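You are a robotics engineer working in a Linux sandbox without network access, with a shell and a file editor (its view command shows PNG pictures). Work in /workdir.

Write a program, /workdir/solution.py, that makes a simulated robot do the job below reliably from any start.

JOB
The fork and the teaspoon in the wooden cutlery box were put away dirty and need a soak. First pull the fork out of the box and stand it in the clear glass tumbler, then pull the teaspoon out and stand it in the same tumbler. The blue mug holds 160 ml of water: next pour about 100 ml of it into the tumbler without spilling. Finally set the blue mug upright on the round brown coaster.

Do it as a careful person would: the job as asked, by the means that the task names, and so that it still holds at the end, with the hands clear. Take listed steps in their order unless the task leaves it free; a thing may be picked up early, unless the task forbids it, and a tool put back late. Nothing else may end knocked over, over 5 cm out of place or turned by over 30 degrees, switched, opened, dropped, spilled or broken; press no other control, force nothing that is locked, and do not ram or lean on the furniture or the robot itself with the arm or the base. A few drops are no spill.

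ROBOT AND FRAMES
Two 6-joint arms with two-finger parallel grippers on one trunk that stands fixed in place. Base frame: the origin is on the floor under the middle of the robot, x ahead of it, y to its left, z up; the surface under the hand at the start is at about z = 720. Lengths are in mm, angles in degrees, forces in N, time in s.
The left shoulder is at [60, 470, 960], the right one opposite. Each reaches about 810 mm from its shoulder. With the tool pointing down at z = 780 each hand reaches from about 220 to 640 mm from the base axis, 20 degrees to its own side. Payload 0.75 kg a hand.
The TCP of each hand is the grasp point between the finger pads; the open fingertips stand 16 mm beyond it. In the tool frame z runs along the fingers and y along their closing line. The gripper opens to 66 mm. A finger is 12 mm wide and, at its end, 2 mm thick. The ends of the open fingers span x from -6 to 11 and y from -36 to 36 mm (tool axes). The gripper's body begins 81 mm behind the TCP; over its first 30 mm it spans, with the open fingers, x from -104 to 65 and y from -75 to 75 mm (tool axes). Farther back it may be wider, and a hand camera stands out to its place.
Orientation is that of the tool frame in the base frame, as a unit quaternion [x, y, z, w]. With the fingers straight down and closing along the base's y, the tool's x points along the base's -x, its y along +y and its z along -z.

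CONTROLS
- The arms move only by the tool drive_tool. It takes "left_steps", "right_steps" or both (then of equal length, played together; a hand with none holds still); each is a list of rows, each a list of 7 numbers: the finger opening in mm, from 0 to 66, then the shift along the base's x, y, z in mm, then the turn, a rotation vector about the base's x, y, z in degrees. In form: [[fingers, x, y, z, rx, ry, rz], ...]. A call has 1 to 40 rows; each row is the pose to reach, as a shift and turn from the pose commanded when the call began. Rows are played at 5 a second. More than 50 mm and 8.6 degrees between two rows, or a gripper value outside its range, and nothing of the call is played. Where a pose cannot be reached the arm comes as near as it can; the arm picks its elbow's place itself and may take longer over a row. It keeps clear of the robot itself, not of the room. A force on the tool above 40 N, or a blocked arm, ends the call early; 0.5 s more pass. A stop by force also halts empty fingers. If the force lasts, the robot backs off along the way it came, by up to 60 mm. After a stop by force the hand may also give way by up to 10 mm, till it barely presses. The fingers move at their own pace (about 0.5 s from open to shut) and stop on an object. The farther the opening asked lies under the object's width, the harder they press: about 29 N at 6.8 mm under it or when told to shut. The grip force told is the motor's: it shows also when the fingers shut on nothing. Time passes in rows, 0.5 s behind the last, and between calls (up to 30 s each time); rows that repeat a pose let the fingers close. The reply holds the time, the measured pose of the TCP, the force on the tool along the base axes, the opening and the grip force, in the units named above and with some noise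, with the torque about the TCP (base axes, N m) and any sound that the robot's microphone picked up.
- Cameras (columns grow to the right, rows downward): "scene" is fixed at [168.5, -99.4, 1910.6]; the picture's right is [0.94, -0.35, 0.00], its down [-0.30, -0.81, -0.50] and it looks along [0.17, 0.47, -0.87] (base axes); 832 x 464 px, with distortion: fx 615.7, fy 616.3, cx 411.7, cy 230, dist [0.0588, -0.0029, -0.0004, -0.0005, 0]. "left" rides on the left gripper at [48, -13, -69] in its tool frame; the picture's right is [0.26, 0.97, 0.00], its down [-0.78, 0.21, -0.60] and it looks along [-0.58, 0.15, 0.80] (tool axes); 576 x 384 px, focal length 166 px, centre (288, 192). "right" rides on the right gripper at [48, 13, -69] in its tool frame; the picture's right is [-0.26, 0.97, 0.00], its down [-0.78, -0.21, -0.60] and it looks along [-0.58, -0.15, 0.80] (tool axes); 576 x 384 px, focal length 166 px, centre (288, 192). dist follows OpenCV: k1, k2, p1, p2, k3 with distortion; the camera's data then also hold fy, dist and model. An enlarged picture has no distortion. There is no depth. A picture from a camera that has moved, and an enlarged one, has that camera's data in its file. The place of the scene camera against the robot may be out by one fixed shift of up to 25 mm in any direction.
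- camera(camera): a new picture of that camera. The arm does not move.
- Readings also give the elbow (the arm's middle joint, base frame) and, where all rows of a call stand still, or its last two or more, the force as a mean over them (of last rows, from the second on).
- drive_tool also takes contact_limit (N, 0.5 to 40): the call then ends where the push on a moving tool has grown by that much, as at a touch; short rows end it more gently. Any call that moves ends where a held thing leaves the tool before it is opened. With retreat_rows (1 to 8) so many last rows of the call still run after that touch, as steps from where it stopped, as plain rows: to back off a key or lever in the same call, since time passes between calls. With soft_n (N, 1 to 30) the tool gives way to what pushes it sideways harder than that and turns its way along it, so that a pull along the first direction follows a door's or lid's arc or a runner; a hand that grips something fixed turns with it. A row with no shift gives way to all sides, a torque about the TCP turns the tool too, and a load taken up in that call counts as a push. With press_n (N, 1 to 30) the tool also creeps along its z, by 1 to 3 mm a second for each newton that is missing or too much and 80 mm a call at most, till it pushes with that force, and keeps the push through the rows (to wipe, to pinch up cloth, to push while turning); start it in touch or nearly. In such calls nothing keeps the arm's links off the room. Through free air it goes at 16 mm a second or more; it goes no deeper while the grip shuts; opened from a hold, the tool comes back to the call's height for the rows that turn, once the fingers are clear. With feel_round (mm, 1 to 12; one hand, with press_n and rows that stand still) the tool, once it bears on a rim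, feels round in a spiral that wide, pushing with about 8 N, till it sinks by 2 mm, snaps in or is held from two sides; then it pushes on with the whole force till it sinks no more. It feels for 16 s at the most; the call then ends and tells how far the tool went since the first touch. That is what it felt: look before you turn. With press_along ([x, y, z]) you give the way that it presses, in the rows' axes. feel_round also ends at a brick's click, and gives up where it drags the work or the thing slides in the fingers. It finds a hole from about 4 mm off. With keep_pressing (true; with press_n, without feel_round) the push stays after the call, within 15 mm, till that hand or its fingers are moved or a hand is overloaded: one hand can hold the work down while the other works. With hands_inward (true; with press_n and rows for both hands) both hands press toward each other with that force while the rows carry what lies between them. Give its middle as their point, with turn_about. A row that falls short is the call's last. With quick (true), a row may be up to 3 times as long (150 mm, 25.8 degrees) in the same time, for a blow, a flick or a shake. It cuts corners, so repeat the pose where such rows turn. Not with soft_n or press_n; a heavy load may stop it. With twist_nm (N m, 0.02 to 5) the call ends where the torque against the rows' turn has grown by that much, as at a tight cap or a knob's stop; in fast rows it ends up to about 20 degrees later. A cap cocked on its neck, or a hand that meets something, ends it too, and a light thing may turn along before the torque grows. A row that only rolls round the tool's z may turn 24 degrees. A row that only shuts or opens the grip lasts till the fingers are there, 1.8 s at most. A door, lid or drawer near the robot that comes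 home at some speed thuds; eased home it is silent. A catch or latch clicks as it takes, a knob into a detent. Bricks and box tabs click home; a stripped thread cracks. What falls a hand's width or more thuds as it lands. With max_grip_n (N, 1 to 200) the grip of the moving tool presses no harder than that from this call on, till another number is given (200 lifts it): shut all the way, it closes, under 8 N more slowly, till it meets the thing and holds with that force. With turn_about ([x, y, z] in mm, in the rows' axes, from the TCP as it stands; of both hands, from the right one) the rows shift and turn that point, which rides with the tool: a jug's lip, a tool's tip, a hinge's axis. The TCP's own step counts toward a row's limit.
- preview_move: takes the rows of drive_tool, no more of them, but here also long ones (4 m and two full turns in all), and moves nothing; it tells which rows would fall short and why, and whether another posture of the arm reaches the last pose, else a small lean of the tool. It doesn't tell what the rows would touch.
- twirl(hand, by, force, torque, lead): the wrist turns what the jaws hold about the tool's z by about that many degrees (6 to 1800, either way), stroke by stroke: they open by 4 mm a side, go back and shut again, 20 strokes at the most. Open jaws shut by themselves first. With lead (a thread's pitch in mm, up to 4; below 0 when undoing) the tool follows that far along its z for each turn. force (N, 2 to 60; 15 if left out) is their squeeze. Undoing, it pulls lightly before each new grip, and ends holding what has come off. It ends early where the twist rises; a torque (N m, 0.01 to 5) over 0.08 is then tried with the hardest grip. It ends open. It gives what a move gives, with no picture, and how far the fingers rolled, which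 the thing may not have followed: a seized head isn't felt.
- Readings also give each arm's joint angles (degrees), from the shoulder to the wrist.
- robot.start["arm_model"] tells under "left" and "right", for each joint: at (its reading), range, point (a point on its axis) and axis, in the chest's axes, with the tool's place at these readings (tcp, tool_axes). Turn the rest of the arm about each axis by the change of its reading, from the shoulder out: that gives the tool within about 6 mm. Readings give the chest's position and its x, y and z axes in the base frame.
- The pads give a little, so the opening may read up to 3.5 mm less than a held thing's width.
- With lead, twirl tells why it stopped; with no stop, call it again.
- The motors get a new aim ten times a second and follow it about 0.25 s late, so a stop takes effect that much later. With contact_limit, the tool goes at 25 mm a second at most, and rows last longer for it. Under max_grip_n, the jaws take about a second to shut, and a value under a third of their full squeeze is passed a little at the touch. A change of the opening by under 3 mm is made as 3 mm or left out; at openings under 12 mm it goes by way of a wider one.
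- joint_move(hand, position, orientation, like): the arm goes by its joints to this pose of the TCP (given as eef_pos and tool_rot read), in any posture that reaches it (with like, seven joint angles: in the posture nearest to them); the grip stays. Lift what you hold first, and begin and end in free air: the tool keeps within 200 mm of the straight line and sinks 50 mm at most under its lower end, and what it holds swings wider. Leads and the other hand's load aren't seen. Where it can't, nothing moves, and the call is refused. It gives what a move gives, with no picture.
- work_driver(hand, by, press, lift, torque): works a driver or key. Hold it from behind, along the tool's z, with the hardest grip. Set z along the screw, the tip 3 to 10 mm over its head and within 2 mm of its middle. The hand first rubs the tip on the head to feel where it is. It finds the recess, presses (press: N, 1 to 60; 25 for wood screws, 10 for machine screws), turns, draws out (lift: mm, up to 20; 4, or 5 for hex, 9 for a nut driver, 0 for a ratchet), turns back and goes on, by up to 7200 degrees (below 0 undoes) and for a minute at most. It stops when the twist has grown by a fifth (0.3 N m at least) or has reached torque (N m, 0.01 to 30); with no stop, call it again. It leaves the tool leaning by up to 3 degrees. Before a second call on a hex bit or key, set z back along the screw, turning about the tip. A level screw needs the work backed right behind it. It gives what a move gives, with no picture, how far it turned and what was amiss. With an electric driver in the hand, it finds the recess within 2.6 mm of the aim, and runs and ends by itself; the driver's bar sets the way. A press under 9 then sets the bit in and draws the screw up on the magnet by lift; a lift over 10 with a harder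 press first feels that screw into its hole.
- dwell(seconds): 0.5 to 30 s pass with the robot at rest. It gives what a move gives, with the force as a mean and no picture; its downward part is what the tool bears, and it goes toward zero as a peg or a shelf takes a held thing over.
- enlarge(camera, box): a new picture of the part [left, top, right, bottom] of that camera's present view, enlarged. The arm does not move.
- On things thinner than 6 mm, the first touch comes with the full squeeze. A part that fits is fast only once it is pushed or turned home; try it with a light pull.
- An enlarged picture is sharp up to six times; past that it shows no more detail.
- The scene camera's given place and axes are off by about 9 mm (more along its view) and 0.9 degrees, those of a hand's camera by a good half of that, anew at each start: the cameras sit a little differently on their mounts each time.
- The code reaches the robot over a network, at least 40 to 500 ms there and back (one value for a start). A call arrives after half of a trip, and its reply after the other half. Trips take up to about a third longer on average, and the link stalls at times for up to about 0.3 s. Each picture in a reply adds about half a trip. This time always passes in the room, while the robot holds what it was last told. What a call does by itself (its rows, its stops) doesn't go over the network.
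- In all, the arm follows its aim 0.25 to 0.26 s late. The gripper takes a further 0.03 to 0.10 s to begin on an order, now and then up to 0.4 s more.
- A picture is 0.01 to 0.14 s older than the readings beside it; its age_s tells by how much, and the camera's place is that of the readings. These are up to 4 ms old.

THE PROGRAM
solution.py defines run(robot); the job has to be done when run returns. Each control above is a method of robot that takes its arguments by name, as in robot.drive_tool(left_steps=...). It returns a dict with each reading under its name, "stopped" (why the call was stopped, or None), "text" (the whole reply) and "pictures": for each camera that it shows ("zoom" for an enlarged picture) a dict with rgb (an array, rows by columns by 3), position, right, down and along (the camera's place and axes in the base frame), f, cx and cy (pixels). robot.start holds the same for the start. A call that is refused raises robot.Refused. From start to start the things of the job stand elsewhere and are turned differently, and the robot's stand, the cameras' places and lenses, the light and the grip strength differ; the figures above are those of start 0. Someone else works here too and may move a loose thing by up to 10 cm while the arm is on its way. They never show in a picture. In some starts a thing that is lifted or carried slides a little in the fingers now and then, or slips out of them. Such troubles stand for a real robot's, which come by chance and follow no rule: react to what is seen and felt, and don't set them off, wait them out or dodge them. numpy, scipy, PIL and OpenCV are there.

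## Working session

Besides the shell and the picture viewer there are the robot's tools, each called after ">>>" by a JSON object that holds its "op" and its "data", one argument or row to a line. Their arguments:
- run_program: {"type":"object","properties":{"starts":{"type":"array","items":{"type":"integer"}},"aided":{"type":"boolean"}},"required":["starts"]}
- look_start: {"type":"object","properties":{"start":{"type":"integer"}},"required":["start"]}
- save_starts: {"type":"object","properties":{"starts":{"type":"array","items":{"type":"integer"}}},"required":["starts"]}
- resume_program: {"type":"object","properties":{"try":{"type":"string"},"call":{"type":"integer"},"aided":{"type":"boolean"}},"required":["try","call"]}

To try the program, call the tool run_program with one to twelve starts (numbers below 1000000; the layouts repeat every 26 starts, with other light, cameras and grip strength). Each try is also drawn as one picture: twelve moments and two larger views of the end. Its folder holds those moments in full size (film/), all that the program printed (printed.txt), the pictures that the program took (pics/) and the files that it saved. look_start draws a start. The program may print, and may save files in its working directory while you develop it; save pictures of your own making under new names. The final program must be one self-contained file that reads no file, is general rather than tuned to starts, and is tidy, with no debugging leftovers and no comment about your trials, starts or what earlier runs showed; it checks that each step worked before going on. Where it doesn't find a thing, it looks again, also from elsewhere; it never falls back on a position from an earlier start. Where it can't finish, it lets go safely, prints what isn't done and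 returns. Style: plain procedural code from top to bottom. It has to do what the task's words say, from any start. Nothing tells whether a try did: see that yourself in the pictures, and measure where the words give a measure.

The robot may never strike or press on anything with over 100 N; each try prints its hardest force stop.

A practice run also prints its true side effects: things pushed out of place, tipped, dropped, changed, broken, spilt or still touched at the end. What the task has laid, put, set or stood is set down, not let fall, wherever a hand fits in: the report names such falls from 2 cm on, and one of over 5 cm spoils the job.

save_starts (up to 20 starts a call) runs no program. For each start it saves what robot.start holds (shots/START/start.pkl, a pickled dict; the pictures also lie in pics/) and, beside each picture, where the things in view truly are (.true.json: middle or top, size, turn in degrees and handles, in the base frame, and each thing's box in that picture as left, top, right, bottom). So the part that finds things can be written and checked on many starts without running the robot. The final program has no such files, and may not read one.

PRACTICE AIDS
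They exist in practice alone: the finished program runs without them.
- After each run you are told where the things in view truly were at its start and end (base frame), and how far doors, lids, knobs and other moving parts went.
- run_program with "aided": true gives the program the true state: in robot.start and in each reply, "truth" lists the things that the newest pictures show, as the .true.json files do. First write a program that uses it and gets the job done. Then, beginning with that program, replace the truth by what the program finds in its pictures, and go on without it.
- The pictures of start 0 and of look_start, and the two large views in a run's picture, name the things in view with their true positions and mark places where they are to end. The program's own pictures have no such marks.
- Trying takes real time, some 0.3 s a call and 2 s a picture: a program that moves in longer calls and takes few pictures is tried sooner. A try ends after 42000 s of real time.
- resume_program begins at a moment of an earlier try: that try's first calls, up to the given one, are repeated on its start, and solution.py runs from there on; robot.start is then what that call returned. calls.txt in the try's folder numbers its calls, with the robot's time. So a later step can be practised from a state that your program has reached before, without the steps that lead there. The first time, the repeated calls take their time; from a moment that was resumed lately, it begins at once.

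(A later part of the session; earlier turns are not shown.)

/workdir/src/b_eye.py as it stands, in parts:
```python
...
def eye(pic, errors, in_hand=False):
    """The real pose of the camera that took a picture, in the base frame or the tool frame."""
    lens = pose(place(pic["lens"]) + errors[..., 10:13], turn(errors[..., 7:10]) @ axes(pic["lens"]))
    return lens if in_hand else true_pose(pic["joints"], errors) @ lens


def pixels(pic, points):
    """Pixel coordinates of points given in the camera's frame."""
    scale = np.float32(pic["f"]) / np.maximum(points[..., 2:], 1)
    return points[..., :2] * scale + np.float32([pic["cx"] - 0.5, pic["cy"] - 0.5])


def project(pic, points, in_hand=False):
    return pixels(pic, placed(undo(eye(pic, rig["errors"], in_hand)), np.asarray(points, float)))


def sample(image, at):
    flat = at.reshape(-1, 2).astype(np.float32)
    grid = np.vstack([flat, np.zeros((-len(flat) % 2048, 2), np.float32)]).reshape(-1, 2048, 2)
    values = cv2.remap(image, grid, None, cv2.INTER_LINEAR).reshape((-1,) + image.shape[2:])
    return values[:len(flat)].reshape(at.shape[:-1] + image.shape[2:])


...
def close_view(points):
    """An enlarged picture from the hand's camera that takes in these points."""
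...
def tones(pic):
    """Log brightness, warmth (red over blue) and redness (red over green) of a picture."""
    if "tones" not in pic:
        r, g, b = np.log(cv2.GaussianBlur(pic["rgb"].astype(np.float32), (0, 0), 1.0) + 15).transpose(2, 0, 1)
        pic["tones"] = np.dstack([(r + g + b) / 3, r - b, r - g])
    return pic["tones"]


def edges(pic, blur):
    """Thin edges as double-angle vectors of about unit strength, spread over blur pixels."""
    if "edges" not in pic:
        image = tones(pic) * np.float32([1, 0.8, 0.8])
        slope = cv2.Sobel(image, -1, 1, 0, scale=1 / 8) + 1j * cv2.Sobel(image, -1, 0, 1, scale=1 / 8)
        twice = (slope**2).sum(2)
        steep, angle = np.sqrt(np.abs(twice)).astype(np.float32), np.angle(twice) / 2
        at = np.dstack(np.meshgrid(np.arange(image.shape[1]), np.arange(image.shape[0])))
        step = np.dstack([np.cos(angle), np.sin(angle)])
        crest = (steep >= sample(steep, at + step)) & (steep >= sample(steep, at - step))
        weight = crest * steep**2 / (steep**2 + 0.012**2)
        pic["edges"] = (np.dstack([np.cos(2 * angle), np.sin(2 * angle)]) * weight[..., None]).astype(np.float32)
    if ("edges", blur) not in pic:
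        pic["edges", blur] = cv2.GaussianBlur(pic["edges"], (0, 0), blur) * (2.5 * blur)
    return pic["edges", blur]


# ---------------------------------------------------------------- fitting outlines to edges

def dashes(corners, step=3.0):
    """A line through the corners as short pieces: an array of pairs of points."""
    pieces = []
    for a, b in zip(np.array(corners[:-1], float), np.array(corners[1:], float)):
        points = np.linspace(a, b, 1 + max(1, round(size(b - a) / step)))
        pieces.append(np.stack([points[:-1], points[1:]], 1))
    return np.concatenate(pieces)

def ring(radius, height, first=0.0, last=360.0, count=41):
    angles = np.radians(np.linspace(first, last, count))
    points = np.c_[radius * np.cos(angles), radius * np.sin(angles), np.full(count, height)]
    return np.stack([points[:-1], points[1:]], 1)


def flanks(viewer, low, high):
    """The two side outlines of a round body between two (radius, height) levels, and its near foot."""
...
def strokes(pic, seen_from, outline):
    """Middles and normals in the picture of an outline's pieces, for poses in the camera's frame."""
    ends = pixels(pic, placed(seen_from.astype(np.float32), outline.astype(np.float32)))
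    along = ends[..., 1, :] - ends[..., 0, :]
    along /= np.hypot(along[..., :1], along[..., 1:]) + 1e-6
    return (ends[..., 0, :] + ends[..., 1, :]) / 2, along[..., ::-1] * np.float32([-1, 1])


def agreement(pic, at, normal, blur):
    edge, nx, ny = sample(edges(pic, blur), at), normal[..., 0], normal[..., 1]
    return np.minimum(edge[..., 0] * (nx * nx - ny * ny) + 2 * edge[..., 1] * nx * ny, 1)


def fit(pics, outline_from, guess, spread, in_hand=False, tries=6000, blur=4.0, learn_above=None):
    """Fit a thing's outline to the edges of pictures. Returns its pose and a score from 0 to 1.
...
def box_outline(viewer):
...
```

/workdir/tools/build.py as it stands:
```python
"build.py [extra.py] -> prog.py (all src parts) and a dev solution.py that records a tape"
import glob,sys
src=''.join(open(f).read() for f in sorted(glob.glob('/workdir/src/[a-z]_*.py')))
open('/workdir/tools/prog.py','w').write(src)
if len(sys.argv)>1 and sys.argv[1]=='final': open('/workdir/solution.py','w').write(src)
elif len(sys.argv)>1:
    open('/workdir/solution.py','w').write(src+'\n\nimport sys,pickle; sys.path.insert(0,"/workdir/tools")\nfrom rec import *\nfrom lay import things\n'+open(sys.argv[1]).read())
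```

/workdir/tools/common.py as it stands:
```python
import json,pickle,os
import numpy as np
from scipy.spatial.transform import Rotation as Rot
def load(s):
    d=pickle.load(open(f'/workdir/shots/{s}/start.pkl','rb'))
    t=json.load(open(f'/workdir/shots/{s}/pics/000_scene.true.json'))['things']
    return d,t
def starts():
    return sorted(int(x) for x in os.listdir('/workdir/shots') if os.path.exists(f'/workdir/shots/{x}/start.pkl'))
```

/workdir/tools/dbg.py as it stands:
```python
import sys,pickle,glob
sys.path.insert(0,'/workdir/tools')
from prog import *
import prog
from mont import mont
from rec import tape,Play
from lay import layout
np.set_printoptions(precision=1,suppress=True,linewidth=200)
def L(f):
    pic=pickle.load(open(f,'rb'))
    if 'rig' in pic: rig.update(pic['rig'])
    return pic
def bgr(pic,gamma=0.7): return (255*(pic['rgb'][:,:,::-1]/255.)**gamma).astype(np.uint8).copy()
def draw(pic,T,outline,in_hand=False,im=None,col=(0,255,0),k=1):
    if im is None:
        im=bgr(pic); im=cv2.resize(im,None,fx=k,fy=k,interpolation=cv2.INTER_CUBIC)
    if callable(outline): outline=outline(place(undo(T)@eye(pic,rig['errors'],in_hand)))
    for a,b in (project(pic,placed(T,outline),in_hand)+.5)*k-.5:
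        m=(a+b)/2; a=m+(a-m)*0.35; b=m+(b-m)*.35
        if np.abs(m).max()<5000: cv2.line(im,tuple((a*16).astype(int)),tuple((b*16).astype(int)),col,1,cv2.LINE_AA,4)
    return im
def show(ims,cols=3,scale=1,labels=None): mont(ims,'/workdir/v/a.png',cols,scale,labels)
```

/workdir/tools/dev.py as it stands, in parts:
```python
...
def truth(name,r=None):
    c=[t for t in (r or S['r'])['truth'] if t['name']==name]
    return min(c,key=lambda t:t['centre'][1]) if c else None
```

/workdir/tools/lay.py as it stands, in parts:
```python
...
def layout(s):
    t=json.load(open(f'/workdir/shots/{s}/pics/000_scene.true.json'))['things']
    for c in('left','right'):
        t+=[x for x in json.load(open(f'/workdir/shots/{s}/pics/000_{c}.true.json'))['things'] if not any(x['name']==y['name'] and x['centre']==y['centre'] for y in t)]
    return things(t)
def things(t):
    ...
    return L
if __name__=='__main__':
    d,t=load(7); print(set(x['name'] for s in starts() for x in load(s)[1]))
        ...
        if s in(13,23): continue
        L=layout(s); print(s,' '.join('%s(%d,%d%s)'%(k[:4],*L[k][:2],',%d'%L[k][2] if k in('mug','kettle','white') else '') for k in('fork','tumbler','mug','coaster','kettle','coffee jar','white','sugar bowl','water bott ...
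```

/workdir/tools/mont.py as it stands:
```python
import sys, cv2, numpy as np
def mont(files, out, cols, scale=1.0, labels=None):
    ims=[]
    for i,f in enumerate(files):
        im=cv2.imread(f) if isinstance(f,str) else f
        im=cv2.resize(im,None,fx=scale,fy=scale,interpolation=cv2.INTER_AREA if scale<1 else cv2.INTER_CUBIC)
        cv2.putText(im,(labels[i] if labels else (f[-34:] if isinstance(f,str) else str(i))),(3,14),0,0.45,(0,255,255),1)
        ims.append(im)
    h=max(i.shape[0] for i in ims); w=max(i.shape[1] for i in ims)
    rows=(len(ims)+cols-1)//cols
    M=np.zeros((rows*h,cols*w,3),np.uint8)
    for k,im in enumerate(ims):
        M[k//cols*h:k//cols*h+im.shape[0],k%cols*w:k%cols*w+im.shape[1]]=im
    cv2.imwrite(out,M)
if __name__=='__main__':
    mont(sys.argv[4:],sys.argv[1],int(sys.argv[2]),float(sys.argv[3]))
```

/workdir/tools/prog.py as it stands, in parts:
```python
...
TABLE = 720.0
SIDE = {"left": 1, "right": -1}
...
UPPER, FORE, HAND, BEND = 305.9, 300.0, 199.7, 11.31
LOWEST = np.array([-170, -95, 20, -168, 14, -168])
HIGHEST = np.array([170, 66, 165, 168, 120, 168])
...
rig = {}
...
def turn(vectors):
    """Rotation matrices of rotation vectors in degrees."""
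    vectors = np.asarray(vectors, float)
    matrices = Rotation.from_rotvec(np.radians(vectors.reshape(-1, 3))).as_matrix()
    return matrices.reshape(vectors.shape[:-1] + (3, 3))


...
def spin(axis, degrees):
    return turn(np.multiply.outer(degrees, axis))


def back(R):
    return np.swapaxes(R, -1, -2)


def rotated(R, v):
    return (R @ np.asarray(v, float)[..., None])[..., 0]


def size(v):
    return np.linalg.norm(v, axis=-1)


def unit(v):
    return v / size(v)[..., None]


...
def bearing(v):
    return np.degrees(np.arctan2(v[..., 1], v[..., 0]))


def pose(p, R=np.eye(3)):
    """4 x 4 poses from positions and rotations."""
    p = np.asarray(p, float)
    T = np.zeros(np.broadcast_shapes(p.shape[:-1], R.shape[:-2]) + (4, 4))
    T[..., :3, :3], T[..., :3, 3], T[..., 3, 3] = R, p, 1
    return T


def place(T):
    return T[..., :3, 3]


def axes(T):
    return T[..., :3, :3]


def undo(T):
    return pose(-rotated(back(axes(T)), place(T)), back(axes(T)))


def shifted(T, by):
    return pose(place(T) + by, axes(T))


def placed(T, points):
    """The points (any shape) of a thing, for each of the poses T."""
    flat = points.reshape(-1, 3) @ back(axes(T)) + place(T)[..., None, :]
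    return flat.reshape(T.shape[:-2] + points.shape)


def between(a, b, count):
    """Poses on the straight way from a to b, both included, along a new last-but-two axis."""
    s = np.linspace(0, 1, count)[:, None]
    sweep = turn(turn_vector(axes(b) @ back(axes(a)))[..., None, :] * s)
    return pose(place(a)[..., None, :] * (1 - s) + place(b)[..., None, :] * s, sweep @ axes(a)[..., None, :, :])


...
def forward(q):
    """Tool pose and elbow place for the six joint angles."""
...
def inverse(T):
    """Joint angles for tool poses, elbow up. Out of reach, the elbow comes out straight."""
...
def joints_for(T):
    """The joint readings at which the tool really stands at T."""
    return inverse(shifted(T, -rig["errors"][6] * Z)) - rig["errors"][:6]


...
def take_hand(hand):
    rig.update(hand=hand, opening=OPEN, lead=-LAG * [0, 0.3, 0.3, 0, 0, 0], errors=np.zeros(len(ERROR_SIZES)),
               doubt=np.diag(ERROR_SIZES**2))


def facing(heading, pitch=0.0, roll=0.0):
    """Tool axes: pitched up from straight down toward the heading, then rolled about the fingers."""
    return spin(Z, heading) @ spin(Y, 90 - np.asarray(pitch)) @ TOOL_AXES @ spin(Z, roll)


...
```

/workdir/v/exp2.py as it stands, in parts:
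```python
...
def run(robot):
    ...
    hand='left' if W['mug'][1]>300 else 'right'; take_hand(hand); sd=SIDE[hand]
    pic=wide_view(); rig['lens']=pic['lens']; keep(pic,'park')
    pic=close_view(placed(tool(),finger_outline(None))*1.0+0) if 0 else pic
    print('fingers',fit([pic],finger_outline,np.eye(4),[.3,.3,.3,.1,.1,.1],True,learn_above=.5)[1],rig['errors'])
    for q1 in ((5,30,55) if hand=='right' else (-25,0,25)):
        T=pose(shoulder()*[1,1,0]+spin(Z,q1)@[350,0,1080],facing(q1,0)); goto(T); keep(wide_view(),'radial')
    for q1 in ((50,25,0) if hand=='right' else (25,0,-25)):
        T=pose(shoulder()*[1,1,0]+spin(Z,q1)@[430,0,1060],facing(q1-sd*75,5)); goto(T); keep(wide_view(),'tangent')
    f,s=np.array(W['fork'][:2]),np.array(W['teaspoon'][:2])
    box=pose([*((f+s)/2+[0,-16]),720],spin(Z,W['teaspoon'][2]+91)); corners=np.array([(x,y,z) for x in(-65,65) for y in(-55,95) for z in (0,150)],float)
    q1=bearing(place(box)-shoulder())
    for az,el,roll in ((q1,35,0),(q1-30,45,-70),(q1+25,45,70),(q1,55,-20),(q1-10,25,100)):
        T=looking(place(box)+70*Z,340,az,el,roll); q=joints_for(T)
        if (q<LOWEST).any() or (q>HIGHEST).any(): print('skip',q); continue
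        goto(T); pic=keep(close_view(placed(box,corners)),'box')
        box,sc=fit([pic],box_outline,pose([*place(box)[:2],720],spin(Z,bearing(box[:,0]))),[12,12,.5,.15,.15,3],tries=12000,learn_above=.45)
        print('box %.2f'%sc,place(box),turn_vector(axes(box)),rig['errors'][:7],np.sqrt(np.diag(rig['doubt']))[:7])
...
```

View /workdir/v/a.png

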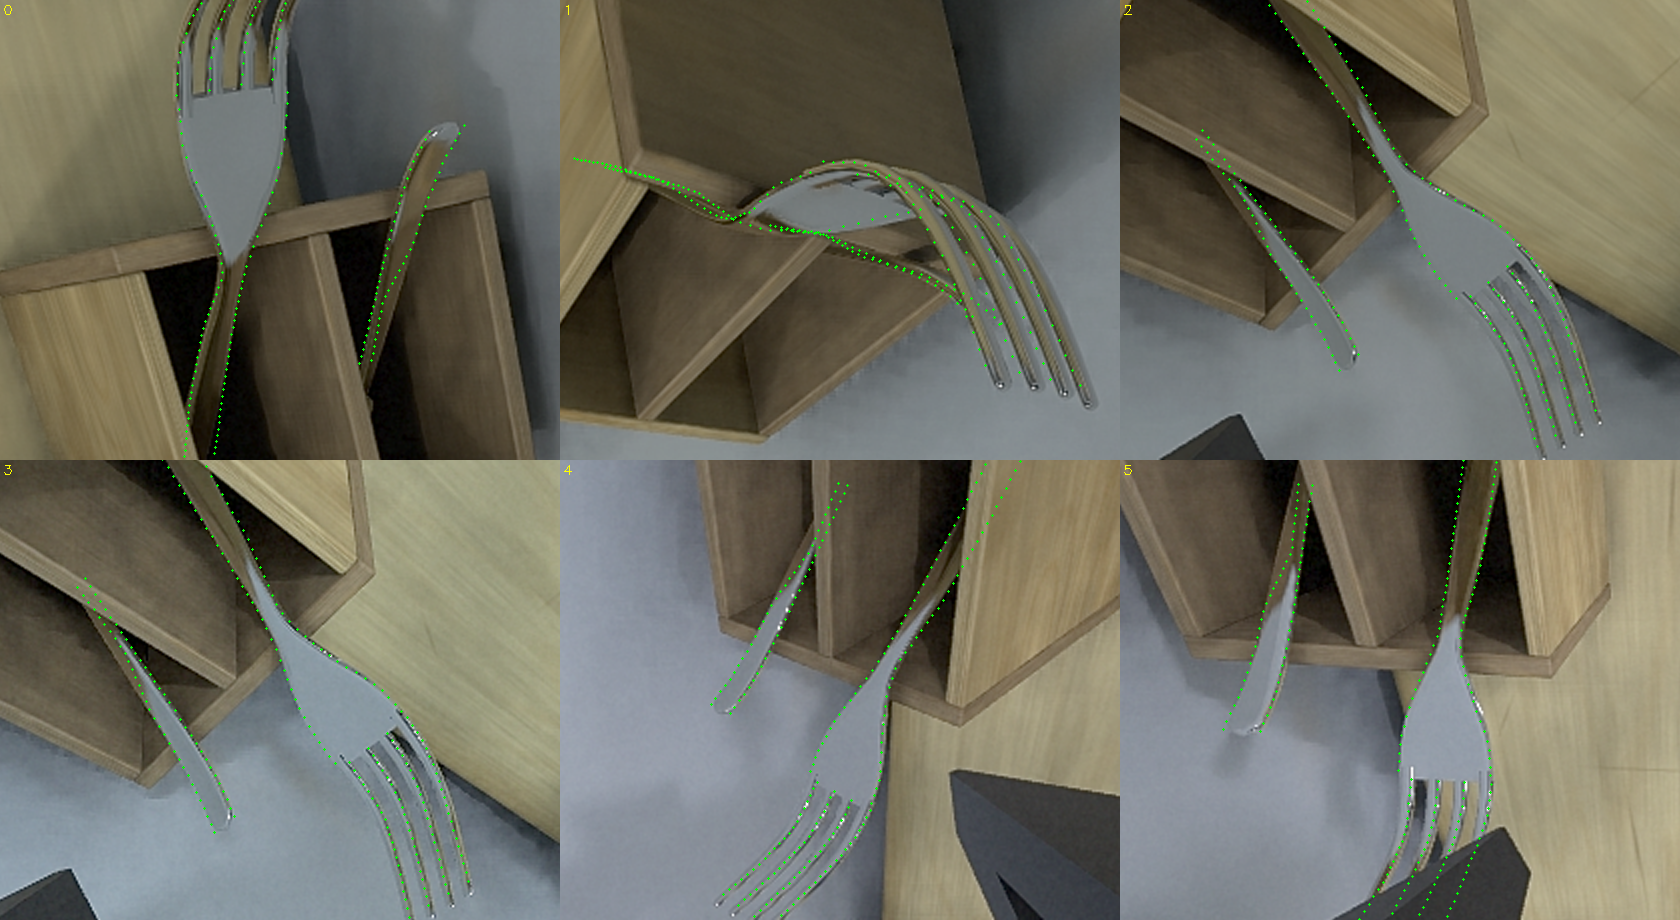

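```bash
cd /workdir; cat > src/c_plan.py <<'E'


# ---------------------------------------------------------------- shapes of the things

# Cutlery as it leans toward +y, from its foot to its top: y, z and half width, measured from where it is gripped.
PROFILES = {
    "fork": np.array([(-114, -133, 5), (-92, -101, 5.3), (-75, -82, 4.8), (-59, -63, 3.8), (-48, -47, 2.8),
                      (-42, -41, 4.3), (-33, -34, 8.8), (-23, -29, 12), (-15, -25, 12.3), (-8, -19, 11.2),
                      (-3, -11, 10.3), (0.6, 3, 10), (3.4, 21, 10)]),
    "teaspoon": np.array([(-76, -108, 3), (-68, -101, 12), (-59, -89, 14), (-52, -73, 9), (-47, -59, 2.2),
                          (-30, -39, 2.5), (-18, -23, 3.8), (-9, -12, 4.2), (-1, -1.5, 4.6), (5, 10, 4.8)]),
}
SLOPES = {"fork": 77.0, "teaspoon": 57.0}
IN_BOX = {"fork": (-24, 79.6, 139), "teaspoon": (24, 47, 111)}
GRIP_ROLL = {"fork": 10.0, "teaspoon": 30.0}
CUTLERY_OPENING = 42

MUG_HEIGHT, MUG_BORE, MUG_FLOOR = 95.0, 34.6, 8.0
MUG_LIP = np.array([0, 0, MUG_HEIGHT])
TUMBLER_HEIGHT, TUMBLER_FLOOR, COASTER_HEIGHT = 92.0, 11.0, 6.0

# Room taken by each thing: middle x and y, half length and width, rounding radius, bottom, top.
BULK = {
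    "box": [(0, 0, 50, 42, 0, 0, 95)],
    "wall": [(165, 0, 100, 1500, 0, 0, 900)],
    "tumbler": [(0, 0, 0, 0, 40, 0, 92)],
    "mug": [(0, 0, 0, 0, 39, 0, 95), (58, 0, 12, 0, 7, 10, 88)],
    "coaster": [(0, 0, 0, 0, 50, 0, 6)],
    "kettle": [(0, 0, 0, 0, 92, 0, 130), (0, 0, 0, 0, 80, 0, 222), (0, 0, 0, 0, 30, 0, 242)],
    "jar": [(0, 0, 0, 0, 42, 0, 168)],
    "table": [(0, 0, 2000, 2000, 0, -100, 0), (-125, 0, 300, 600, 0, 0, 110)],
}

world = {}


def spine(name, count=14):
    """Points along a piece of cutlery, with its half width."""
    profile = PROFILES[name]
    run = np.r_[0, np.cumsum(size(np.diff(profile[:, :2], axis=0)))]
    y, z, half = (np.interp(np.linspace(0, run[-1], count), run, column) for column in profile.T)
    return np.c_[np.zeros(count), y, z, half]


def balls_of(name):
    """Balls (x, y, z, radius) that fill a thing which is carried."""
    if name in PROFILES:
        return spine(name)
    wall = [np.c_[ring(28, z, count=10)[:, 0], np.full(9, 12.0)] for z in (11, 47, 84)]
    return np.vstack(wall + [(58, 0, 24, 11), (67, 0, 50, 12), (58, 0, 76, 11)])


def hand_balls(opening):
    fingers = [(x, side * (opening / 2 + y), z, r) for side in (1, -1)
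               for x, y, z, r in ((4, 2, 11, 6), (3, 5, -3, 9), (1, 9, -23, 14), (0, 14, -50, 22))]
    rail = [(0, y, -96, 24) for y in (-54, -18, 18, 54)]
    rest_of_it = [(50, -13 * SIDE[rig["hand"]], -85, 24), (-68, 0, -115, 40), (0, 0, -135, 42), (0, 0, -190, 45)]
    return np.array(fingers + rail + rest_of_it, float)


def carried(T, balls):
    """Balls moved by poses; the poses' and the balls' leading axes broadcast."""
    middles = balls[..., :3] @ back(axes(T)) + place(T)[..., None, :]
    return np.concatenate([middles, np.broadcast_to(balls[..., 3:], middles.shape[:-1] + (1,))], -1)


def gap(balls, ignoring=()):
    """The least distance from each set of balls to the known things."""
    balls = balls.astype(np.float32)
    least = np.full(balls.shape[:-1], 100, np.float32)
    for name, T in world.items():
        if name in ignoring:
            continue
        if name in PROFILES:
            for ball in carried(T, spine(name)).astype(np.float32):
                least = np.minimum(least, size(balls[..., :3] - ball[:3]) - ball[3])
            continue
        x, y, z = np.moveaxis(placed(undo(T).astype(np.float32), balls[..., :3]), -1, 0)
        for mx, my, half_x, half_y, radius, bottom, top in BULK[name]:
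            beside = np.hypot(np.maximum(np.abs(x - mx) - half_x, 0), np.maximum(np.abs(y - my) - half_y, 0)) - radius
            over = np.maximum(z - top, bottom - z)
            least = np.minimum(least, np.where((beside > 0) & (over > 0), np.hypot(beside, over),
                                               np.maximum(beside, over)))
    return (least - balls[..., 3]).min(-1)


def arm_balls(T, opening):
    elbow = forward(inverse(T))[1][..., None, :]
    wrist = (place(T) - axes(T)[..., 2] * HAND)[..., None, :]
    forearm = wrist + (elbow - wrist) * np.array([[0.17], [0.34], [0.51]])
    forearm = np.concatenate([forearm, np.full(forearm.shape[:-1] + (1,), 38.0)], -1)
    return np.concatenate([carried(T, hand_balls(opening)), forearm], -2)


def rate(paths, opening, load=None, arm_ignores=(), load_ignores=(), enough=35.0):
    """How good each path of tool poses is: its clearance plus a bonus for staying off the joints' ends.

    Below zero, a path is out of reach or touches something. load holds the carried balls in the tool frame.
    """
    q = joints_for(paths)
    room = np.minimum(q - LOWEST, HIGHEST - q).min((-1, -2))
    ok = (room > 0) & (np.abs(np.diff(q, axis=-2)).max((-1, -2), initial=0) < 45)
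    clear = np.full(ok.shape, -1000.0)
    clear[ok] = gap(arm_balls(paths[ok], opening), arm_ignores).min(-1)
    if load is not None:
        loads = np.broadcast_to(load, ok.shape + load.shape[-2:])[ok][:, None]
        clear[ok] = np.minimum(clear[ok], gap(carried(paths[ok], loads), load_ignores).min(-1))
    return np.where(clear > 0, np.minimum(clear, enough) + np.minimum(room, 15) * np.minimum(clear / 10, 1), -1000)


def grid(*ranges):
    return [values.ravel() for values in np.meshgrid(*ranges, indexing="ij")]


def levelled(T):
    """The same poses with their z turned upright."""
    lean = np.cross(axes(T)[..., 2], Z)
    angle = np.degrees(np.arccos(np.clip(axes(T)[..., 2, 2], -1, 1)))
    return pose(place(T), turn(lean * (angle / (size(lean) + 1e-12))[..., None]) @ axes(T))


# ---------------------------------------------------------------- plans

def cutlery_grasps(name):
    """Ways to take a piece from where it is: merits, the tool in the piece's frame, and paths in and out."""
    piece = world[name]
    steep, roll, flip, slant = grid(np.arange(0, 81, 8), np.linspace(-1, 1, 7) * GRIP_ROLL[name], [0, 180], [1, -1])
    frame = spin(X, SLOPES[name] - 90)
    flat = pose([0, 0, 0], frame @ spin(Y, 180 - slant * (90 - steep)) @ spin(Z, flip)) @ pose([-4, 0, -3])
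    grasps = piece @ pose([0, 0, 0], spin(frame[:, 2], roll)) @ flat
    shaft = unit(axes(piece) @ -spine(name)[0, :3])
    lift = unit(shaft * [0.4, 0.4, 0] + Z) * 122
    way_in = between(grasps @ pose([0, 0, -60]), grasps, 4)
    way_out = between(grasps, shifted(grasps, lift), 4)
    merit = rate(np.concatenate([way_in, way_out], 1), CUTLERY_OPENING, arm_ignores=[name], enough=12)
    return merit - 9 * np.abs(roll / GRIP_ROLL[name])**2, flat, way_in, way_out


def stands(name):
    """Ways for a piece to go into the tumbler, as poses of the piece from above the rim down to the floor."""
    toward, roll = grid(np.arange(0, 360, 15), [0, -25, 25])
    points = spine(name, 60)[:, :3]
    foot = points[0]
    at_rim = points[np.argmax(size(points - foot) > 95)] - foot
    upright = spin(X, np.degrees(np.arctan2(at_rim[1], at_rim[2])))
    R = spin(Z, toward - 90) @ spin(X, -32) @ spin(Z, roll) @ upright
    base = place(world["tumbler"]) - rotated(R, foot)
    end = base + rotated(spin(Z, toward), [-20, 0, TUMBLER_FLOOR + 2])
    return between(pose(base + (TUMBLER_HEIGHT + 30) * Z, R), pose(end, R), 5)


def stand_merits(name, holds, keep_free):
    """Merits of each hold with each way into the tumbler, and the tool's paths."""
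    pieces = stands(name)
    paths = pieces[None] @ holds[:, None, None]
    away = paths[:, :, -1:] @ pose([0, 0, -60])
    merit = rate(np.concatenate([paths, away], 2), 36, arm_ignores=[name], enough=20)
    balls = carried(pieces, spine(name))
    merit += np.minimum(gap(balls, [name, "tumbler", "table"]).min(-1), 8) * 1.5
    resting = balls[:, -1, 7:] + (balls[:, -1, -1:] - balls[:, -1, :1]) * [0.15, 0.15, -0.1, 0]
    spare = (size(resting[:, :, None, :3] - keep_free[:, :3]) - keep_free[:, 3] - resting[:, :, None, 3]).min((1, 2))
    return merit + np.minimum(spare, 45) * 0.7 - np.tile([0, 4, 4], len(pieces) // 3), paths


def mug_holds():
    """Ways to pinch the mug's rim: the tool in the mug's frame, the mug on the side of the hand's camera."""
    around, slant = grid([-125, -105, -85, -65, -45, 45, 65, 85, 105, 125], [-24, -12, 0, 12, 24])
    R = spin(Z, around) @ spin(X, slant) @ facing(-90 * SIDE[rig["hand"]])
    return pose(rotated(spin(Z, around), [36.8, 0, MUG_HEIGHT - 14]), R) @ pose([-4, 0, 0]), slant


def pour_poses(hold, heading, tilt):
    """The mug's poses with its lip, opposite the fingers, over the tumbler and pointing along the heading."""
    lip = bearing(-place(hold @ pose([4, 0, 0])))
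    heading, tilt, lip = np.broadcast_arrays(heading, tilt, lip)
    R = spin(Z, heading) @ spin(Y, tilt) @ spin(Z, -lip)
    height = np.interp(tilt, [0, 20, 35, 45, 55, 70, 90], [122, 92, 62, 44, 33, 23, 16])
    spot = place(world["tumbler"]) + rotated(spin(Z, heading), [-13, 0, 0]) + (TUMBLER_HEIGHT + height)[..., None] * Z
    return pose(spot - rotated(R, rotated(spin(Z, lip), [37, 0, MUG_HEIGHT])), R)


def pour_merits(holds):
    headings = np.arange(0, 360, 10.0)
    paths = pour_poses(holds[:, None, None], headings[:, None], np.array([0, 18, 36, 52, 68, 86.0])) @ holds[:, None, None]
    load = carried(undo(holds), balls_of("mug"))[:, None]
    return rate(paths, 4, load, ["mug"], ["mug", "tumbler"]), headings, paths


def setting_merits(holds):
    mugs = pose(place(world["coaster"]) + COASTER_HEIGHT * Z, spin(Z, np.arange(0, 360, 10.0)))
    paths = between(shifted(mugs, 120 * Z), mugs, 4) @ holds[:, None, None]
    load = carried(undo(holds), balls_of("mug"))[:, None]
    return rate(paths, 30, load, ["mug"], ["mug", "coaster", "table"]), paths


def plan_mug():
    """The hold that best suits taking, pouring and setting down, and the balls that these moves sweep."""
    holds, slant = mug_holds()
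    grasps = world["mug"] @ holds
    taking = between(shifted(grasps, 120 * Z), grasps, 4)
    (pouring, _, pours), (setting, sets) = pour_merits(holds), setting_merits(holds)
    merits = np.array([rate(taking, 44, arm_ignores=["mug"]), pouring.max(1), setting.max(1)])
    best = (merits.sum(0) + merits.min(0) - 0.3 * np.abs(slant)).argmax()
    if merits[:, best].min() < 0:
        return None, np.array([[0, 0, 0, 0.0]])
    swept = np.concatenate([taking[best], pours[best, pouring[best].argmax()], sets[best, setting[best].argmax()]])
    balls = [arm_balls(swept, 30), carried(swept @ undo(holds[best]), balls_of("mug"))]
    return holds[best], np.concatenate(balls, 1).reshape(-1, 4)
E
python3 tools/build.py; cat > v/t6.py <<'E'
import sys,time; sys.path.insert(0,'tools')
from dbg import *
def setup(s):
    W=layout(s); take_hand('left' if s==0 else 'right'); world.clear()
    P=lambda n,yaw=0:pose([*W[n][:2],720],spin(Z,yaw))
    f=P('fork',W['teaspoon'][2]+91); world['box']=world['wall']=f@pose([24,-23,0]); world['table']=pose([0,0,720])
    for n in('tumbler','coaster','kettle'):
        if n in W: world[n]=P(n)
    if 'coffee jar' in W: world['jar']=P('coffee jar')
    world['mug']=P('mug',W['mug'][2])
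    for n in PROFILES: world[n]=world['box']@pose(IN_BOX[n])
if __name__=='__main__':
  for s in range(26):
    if s in(13,23): continue
    setup(s); t=time.time(); out='%2d'%s
    for n in PROFILES:
        hold,free=plan_mug()
        if hold is None: out+=' NOMUG'
        m,flat,wi,wo=cutlery_grasps(n); top=np.argsort(-m)[:24]
        sm,paths=stand_merits(n,flat[top],free); tot=m[top][:,None]+sm; i,j=np.unravel_index(tot.argmax(),tot.shape)
        a=axes(wi[top[i],-1])[:,2]
        out+=' | %s g%3.0f s%3.0f hd%4.0f pit%3.0f roll%d lean%4d/%d'%(n[:4],m[top[i]],sm[i,j],bearing(a),np.degrees(np.arccos(-a[2])),(top[i]//4)%7-3,j//3*15,j%3)
        world[n]=paths[i,j,-1]@undo(flat[top[i]])
    hold,free=plan_mug()
    if hold is None: print(out,'NOMUG'); continue
    pm,hd,pp=pour_merits(hold[None]); g=world['mug']@hold
    out+=' | mug g%3.0f sl%3.0f pour%3.0f hd%4d set%3.0f'%(rate(between(shifted(g,120*Z),g,4)[None],44,arm_ignores=['mug'])[0],np.degrees(np.arccos(-hold[2,2])),pm.max(),hd[pm.argmax()],setting_merits(hold[None])[0].max())
    print(out,joints_for(pp[0,pm.argmax(),-1]).round(),'%.1fs'%(time.time()-t))
E
python3 v/t6.py
```

```text
 0 | fork g 27 s 62 hd -20 pit 29 roll0 lean 330/0 | teas g 26 s 35 hd -47 pit 45 roll-1 lean  15/0 | mug g 50 sl 24 pour 31 hd  40 set 50 [  15.   30.  128.  -50.  101. -106.] 2.6s
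 1 | fork g 13 s 67 hd  -1 pit 74 roll1 lean  15/2 | teas g  7 s 24 hd  11 pit 54 roll3 lean  60/2 | mug g 47 sl 24 pour 30 hd 110 set 50 [ 79.  40. 103. -59. 107.  60.] 1.7s
 2 | fork g 27 s 60 hd -31 pit 29 roll0 lean 210/0 | teas g 27 s 29 hd -37 pit 51 roll0 lean  75/0 | mug g 50 sl 24 pour 35 hd 160 set 50 [ 70.  29. 129. -66.  95.  68.] 2.5s
 3 | fork g 21 s 53 hd  -6 pit 58 roll1 lean 195/0 | teas g 12 s 24 hd  11 pit 54 roll3 lean  60/2 | mug g 46 sl 24 pour 15 hd 150 set 50 [ 75.  51.  77. -60. 117.  46.] 2.5s
 4 | fork g 27 s 71 hd -30 pit 29 roll0 lean 225/0 | teas g 27 s 34 hd -30 pit 57 roll0 lean  60/0 | mug g 50 sl 12 pour 37 hd 140 set 50 [ 74.  36. 111. -56. 105.  62.] 2.5s
 5 | fork g 23 s 67 hd   3 pit 66 roll1 lean  75/0 | teas g 12 s 23 hd   8 pit 59 roll2 lean 120/2 | mug g 48 sl 24 pour 43 hd 150 set 50 [ 79.  35. 113. -92.  84.  60.] 1.9s
 6 | fork g 27 s 45 hd -13 pit 36 roll0 lean  60/0 | teas g 26 s 40 hd -13 pit 52 roll1 lean 105/0 | mug g 50 sl 12 pour 31 hd 150 set 50 [ 69.  29. 128. -91.  85.  68.] 2.2s
 7 | fork g 27 s 71 hd -10 pit 44 roll0 lean  75/0 | teas g 20 s 18 hd -14 pit 52 roll1 lean 120/2 | mug g 50 sl 12 pour 37 hd 160 set 50 [ 75.  25. 140. -96.  84.  76.] 2.5s
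 8 | fork g 24 s 74 hd  -8 pit 66 roll1 lean  45/2 | teas g-1000 s 36 hd -54 pit 41 roll0 lean  90/0 | mug g 50 sl 24 pour 41 hd 110 set 50 [ 58.  50.  79. -78.  98.  42.] 1.4s
 9 | fork g 27 s 77 hd -29 pit 29 roll0 lean 210/0 | teas g 27 s 36 hd -29 pit 57 roll0 lean  45/2 | mug g 50 sl 12 pour 29 hd 130 set 50 [ 75.  41.  99. -48. 115.  60.] 2.5s
10 | fork g 27 s 65 hd -12 pit 36 roll0 lean 225/2 | teas g 25 s 27 hd  -5 pit 58 roll1 lean  60/0 | mug g 50 sl 12 pour 37 hd 150 set 50 [ 71.  40. 101. -69. 101.  53.] 2.4s
11 | fork g 27 s 75 hd -59 pit 16 roll0 lean 195/0 | teas g 27 s 35 hd -55 pit 41 roll0 lean  30/2 | mug g 50 sl 12 pour 23 hd 110 set 50 [ 70.  40. 102. -32. 120.  70.] 2.5s
12 | fork g 27 s 49 hd -27 pit 29 roll0 lean 105/0 | teas g 26 s 24 hd -27 pit 47 roll1 lean 135/0 | mug g 50 sl 12 pour 24 hd 200 set 50 [  66.   25.  142. -120.   79.   78.] 2.4s
14 | fork g 27 s 75 hd -10 pit 51 roll0 lean  60/0 | teas g 22 s 37 hd  -2 pit 53 roll2 lean 105/0 | mug g 50 sl 24 pour 43 hd 130 set 50 [ 75.  39. 104. -79.  94.  55.] 2.3s
15 | fork g 27 s 69 hd -20 pit 29 roll0 lean 225/0 | teas g 27 s 38 hd -20 pit 57 roll0 lean  60/0 | mug g 45 sl 12 pour 37 hd 150 set 50 [ 77.  35. 113. -63. 101.  61.] 2.5s
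16 | fork g 27 s 70 hd -17 pit 36 roll0 lean 225/0 | teas g 26 s 34 hd -17 pit 52 roll1 lean  60/2 | mug g 44 sl 12 pour 33 hd 150 set 50 [ 79.  47.  86. -65. 109.  47.] 2.1s
17 | fork g 27 s 74 hd -13 pit 51 roll0 lean 210/2 | teas g 19 s 31 hd -20 pit 52 roll1 lean  60/2 | mug g 50 sl 24 pour 26 hd 150 set 50 [ 77.  37. 108. -52. 109.  62.] 2.2s
18 | fork g 27 s 71 hd -28 pit 29 roll0 lean  15/0 | teas g 24 s 32 hd -37 pit 42 roll1 lean  60/0 | mug g 50 sl  0 pour 17 hd 110 set 50 [ 75.  40. 102. -40. 117.  67.] 2.6s
19 | fork g 27 s 57 hd -30 pit 29 roll0 lean 210/0 | teas g 27 s 36 hd -36 pit 51 roll0 lean  60/0 | mug g 50 sl 24 pour 34 hd 150 set 50 [ 72.  39. 105. -57. 107.  59.] 2.6s
20 | fork g 27 s 67 hd  -9 pit 67 roll0 lean  60/0 | teas g 21 s 35 hd -14 pit 58 roll1 lean  90/0 | mug g 50 sl 12 pour 40 hd 140 set 50 [ 56.  34. 117. -93.  84.  61.] 1.7s
21 | fork g 27 s 72 hd  -8 pit 44 roll0 lean 210/0 | teas g 24 s 31 hd -12 pit 52 roll1 lean  60/2 | mug g 50 sl 24 pour 25 hd 150 set 50 [ 78.  44.  94. -54. 114.  55.] 2.4s
22 | fork g 27 s 69 hd  -2 pit 82 roll0 lean  60/0 | teas g 26 s 31 hd -11 pit 58 roll1 lean  90/0 | mug g 50 sl  0 pour 34 hd 150 set 50 [ 71.  34. 115. -78.  92.  60.] 2.5s
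24 | fork g 25 s 62 hd  -3 pit 66 roll1 lean  75/0 | teas g 20 s 34 hd   2 pit 59 roll2 lean 240/0 | mug g 47 sl 24 pour 37 hd 150 set 47 [ 73.  35. 114. -98.  81.  61.] 1.0s
25 | fork g 27 s 62 hd -12 pit 44 roll0 lean 225/2 | teas g 21 s 15 hd  -8 pit 47 roll2 lean  75/0 | mug g 50 sl  0 pour 26 hd 130 set 28 [ 59.  54.  72. -75. 103.  38.] 1.5s
```

```bash
cd /workdir; python3 - <<'E'
s=open('/workdir/src/b_eye.py').read()
a=s.index('def edges('); b=s.index('# ---------------------------------------------------------------- fitting')
s=s[:a]+'''def edges(pic, blur):
    """Thin edges as vectors of about unit strength, spread over blur pixels.

    They are double-angle vectors, or in a picture marked "blue" vectors that point to the bluer side.
    """
    if "edges" not in pic:
        image = -tones(pic)[..., 1] if "blue" in pic else tones(pic) * np.float32([1, 0.8, 0.8])
        slope = cv2.Sobel(image, -1, 1, 0, scale=1 / 8) + 1j * cv2.Sobel(image, -1, 0, 1, scale=1 / 8)
        vector = slope if "blue" in pic else (slope**2).sum(2)
        steep = (np.abs(vector) if "blue" in pic else np.sqrt(np.abs(vector))).astype(np.float32)
        angle = np.angle(vector) / (1 if "blue" in pic else 2)
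        at = np.dstack(np.meshgrid(np.arange(image.shape[1]), np.arange(image.shape[0])))
        step = np.dstack([np.cos(angle), np.sin(angle)])
        crest = (steep >= sample(steep, at + step)) & (steep >= sample(steep, at - step))
        vector *= crest * steep**2 / (steep**2 + (0.025 if "blue" in pic else 0.012)**2) / (np.abs(vector) + 1e-12)
        pic["edges"] = {0: np.dstack([vector.real, vector.imag]).astype(np.float32)}
    if blur not in pic["edges"]:
        pic["edges"][blur] = cv2.GaussianBlur(pic["edges"][0], (0, 0), blur) * (2.5 * blur)
    return pic["edges"][blur]


def marked_blue(pic):
    return {**{key: value for key, value in pic.items() if key != "edges"}, "blue": True}


'''+s[b:]
s=s.replace('''    return np.minimum(edge[..., 0] * (nx * nx - ny * ny) + 2 * edge[..., 1] * nx * ny, 1)''','''    if "blue" not in pic:
        nx, ny = nx * nx - ny * ny, 2 * nx * ny
    return np.minimum(edge[..., 0] * nx + edge[..., 1] * ny, 1)''')
open('/workdir/src/b_eye.py','w').write(s)
E
cat > src/d_find.py <<'E'


# ---------------------------------------------------------------- finding the things

def mug_outline(viewer):
    """The rim's white-to-blue border, and the mug's far outer edge, each with the blue on its right."""
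    toward = bearing(viewer)
    return np.concatenate([ring(37.3, 94.6, count=81), ring(39, 93.2, toward + 260, toward + 100, 25)])


def tumbler_outline(viewer):
    return np.concatenate([ring(39.6, 91), ring(37.5, 91), ring(33.5, TUMBLER_FLOOR),
                           flanks(viewer, (36, 8), (39.3, 85))])


def coaster_outline(viewer):
    return ring(50, 4, count=81)


def cutlery_outline(name, first=0, last=None):
    """An outline maker for the part of a piece between two rows of its profile."""
    y, z, half = PROFILES[name].T
    parts = [dashes(np.c_[side * half, y, z][first:last], 2.5) for side in (1, -1)]
    if name == "fork" and last is None:
        parts += [dashes(np.c_[side * half / 3, y, z][8:], 2.5) for side in (1, -1)]
    return lambda viewer: np.concatenate(parts)


OUTLINES = {"box": box_outline, "tumbler": tumbler_outline, "mug": mug_outline, "coaster": coaster_outline}
GOOD_FIT = {"box": 0.42, "tumbler": 0.36, "mug": 0.5, "coaster": 0.45}
TOPS = {"tumbler": (38.5, 91), "mug": (37.5, 94), "coaster": (50, 4), "kettle": (57, 217), "jar": (33, 164)}


def likeness(pic, name, spots):
    """How much the picture looks like the thing standing at each of these poses, by edges and colours."""
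    seen_from = (undo(eye(pic, rig["errors"])) @ spots).astype(np.float32)

    def colours(radius, height):
        return sample(tones(pic), pixels(pic, placed(seen_from, ring(radius, height, count=13)[:, 0])))

    def ramp(value, low, high):
        return np.clip((value - low) / (high - low), 0, 1)

    if name == "box":
        fits = agreement(pic, *strokes(pic, seen_from, box_outline(Z)[::2]), 1.5).mean(-1)
        inside = colours(27, 95)
        return (fits + 0.1) * ramp(inside[..., 1].mean(1), 0.1, 0.25) * ramp(
            np.median(colours(100, 30)[..., 0], 1) - inside[..., 0].mean(1), 0.05, 0.45)
    radius, height = TOPS[name]
    fits = agreement(pic, *strokes(pic, seen_from, ring(radius, height, count=25)), 1.5).mean(-1) + 0.1
    inside, outside = colours(0.65 * radius, height), np.median(colours(1.45 * radius, height), 1)
    blue = ramp(-inside[..., 1], 0.2, 0.45).mean(1)
    if name == "jar":
        return fits * blue**2
    if name == "kettle":
        return fits * ramp(inside[..., 0].mean(1), 4.4, 4.1) * ramp(np.abs(inside[..., 1]).mean(1), 0.3, 0.15)
    if name == "mug":
        wall = ramp(-colours(39, 60)[..., 1], 0.15, 0.4).mean(1)
        return fits * ramp(wall, 0, 0.25) * ramp(blue, 0.4, 0.1) * ramp(inside[..., 1].mean(1), 0.4, 0.25)
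    redder = np.median(inside[..., 2], 1) - outside[:, 2]
    if name == "coaster":
        return fits * ramp(redder, 0.04, 0.16) * ramp(inside[..., 0].std(1), 0.3, 0.15)
    return fits * ramp(redder, 0.16, 0.06) * ramp(inside[..., 1].mean(1), 0.1, 0.3)


def candidates(pics, name, around, reach):
    """The likeliest poses of a thing within reach (x, y) of a pose, each with its best picture's likeness."""
    x, y = grid(np.arange(-reach[0], reach[0] + 1, 6.0), np.arange(-reach[1], reach[1] + 1, 6.0))
    spots = shifted(around, np.c_[x, y, 0 * x])
    each = np.sort([likeness(pic, name, spots) for pic in pics], 0)
    total = each[-1] + 0.5 * each[:-1].sum(0)
    found = []
    for _ in range(3):
        best = total.argmax()
        found.append((spots[best], each[-1, best]))
        total[np.hypot(x - x[best], y - y[best]) < 50] = -1
    return found


def upright(T, height=TABLE):
    return pose([T[0, 3], T[1, 3], height], spin(Z, bearing(T[:, 0])))


def handle_bearing(pic, mug):
    """The way the mug's handle points: where blue shows beside the body."""
    ways = np.arange(0, 360, 3.0)
    points = placed(spin_poses(ways), np.array([(50, 0, 82), (62, 0, 78), (71, 0, 66), (73, 0, 52), (70, 0, 38),
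                                                (61, 0, 26), (50, 0, 19.0)]))
    viewer = place(eye(pic, rig["errors"])) - place(mug)
    share = (np.linspace(0, MUG_HEIGHT, 12) - points[..., 2:]) / (viewer[2] - points[..., 2:])
    free = size(points[..., None, :2] + share[..., None] * (viewer - points)[..., None, :2]).min(-1) > 42
    blue = np.clip(-sample(tones(pic), project(pic, points + place(mug)))[..., 1] / 0.15, -1, 1)
    votes = (free * (blue + 0.3)).sum(1)
    return ways[sum(np.roll(votes, step) for step in (-1, 0, 1)).argmax()]


def spin_poses(degrees):
    return pose([0, 0, 0], spin(Z, degrees))


def surround(name, T, margin):
    """Points that frame a thing in a picture."""
    half, top = {"box": (62, 150), "coaster": (50, 6), "mug": (52, 95)}.get(name, (42, 95))
    return placed(T, np.concatenate([ring(half + margin, z, count=9)[:, 0] for z in (0, top)]))


def measure(name, guess, doubt=6.0, learn=False):
    """Fit a thing standing near the guess in a new close picture. Returns the picture, or None if it isn't there."""
    pic = close_view(surround(name, guess, 12 + 1.5 * doubt))
    spread = [doubt, doubt, 0.7, 0.15, 0.15, min(doubt, 10) / 1.5 if name == "box" else 0.01]
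    T, score = fit([marked_blue(pic) if name == "mug" else pic], OUTLINES[name], guess, spread,
                   tries=12000 if name == "box" else 4000, learn_above=GOOD_FIT[name] + 0.05 if learn else None)
    note("measure", name, T, score, pic)
    if score < GOOD_FIT[name]:
        return None
    world[name] = upright(T, guess[2, 3])
    if name == "mug":
        world[name][:3, :3] = spin(Z, handle_bearing(pic, world[name]))
    return pic


def note(*args):
    pass
E
python3 tools/build.py; cat > v/t7.py <<'E'
import sys,time; sys.path.insert(0,'tools')
from dbg import *
from common import load,starts
# coarse search on the hand pictures of the saved starts (uncalibrated), and on the survey pictures
for s in (0,5):
    pics=[L(f) for f in sorted(glob.glob(f'runs/015_start{s}/*_radial.pkl'))]; p=L(sorted(glob.glob(f'runs/015_start{s}/*_mug.pkl'))[0])
    W,d=pickle.load(open(f'runs/015_start{s}/truth.pkl','rb')); W['box']=np.add(W['fork'][:2],[24,-23]); W['jar']=W['coffee jar']
    mid=pose([430,450 if s==0 else -150,720]); E=rig['errors']
    for name in ('box','tumbler','mug','coaster','kettle','jar'):
        rig['errors']=pics[0]['rig']['errors'] if name=='box' else E
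        t=time.time(); c=candidates(pics,name,mid,(270,450))
        print(s,name,[((place(T)[:2]-W[name][:2]-d).round(),round(float(v),2)) for T,v in c],'%.1fs'%(time.time()-t))
    ims=[]
    for f in sorted(glob.glob(f'runs/015_start{s}/*_mug.pkl')):
        p=L(f); T,sc=fit([marked_blue(p)],mug_outline,pose([*p['at'][:2],720]),[8,8,1,.15,.15,.01]); print(place(T),sc,handle_bearing(p,T),W['mug'][2])
E
python3 v/t7.py
```

```text
Traceback (most recent call last):
  File "/workdir/v/t7.py", line 7, in <module>
    W,d=pickle.load(open(f'runs/015_start{s}/truth.pkl','rb')); W['box']=np.add(W['fork'][:2],[24,-23]); W['jar']=W['coffee jar']
                                                                                                                  ~^^^^^^^^^^^^^^
KeyError: 'coffee jar'
```

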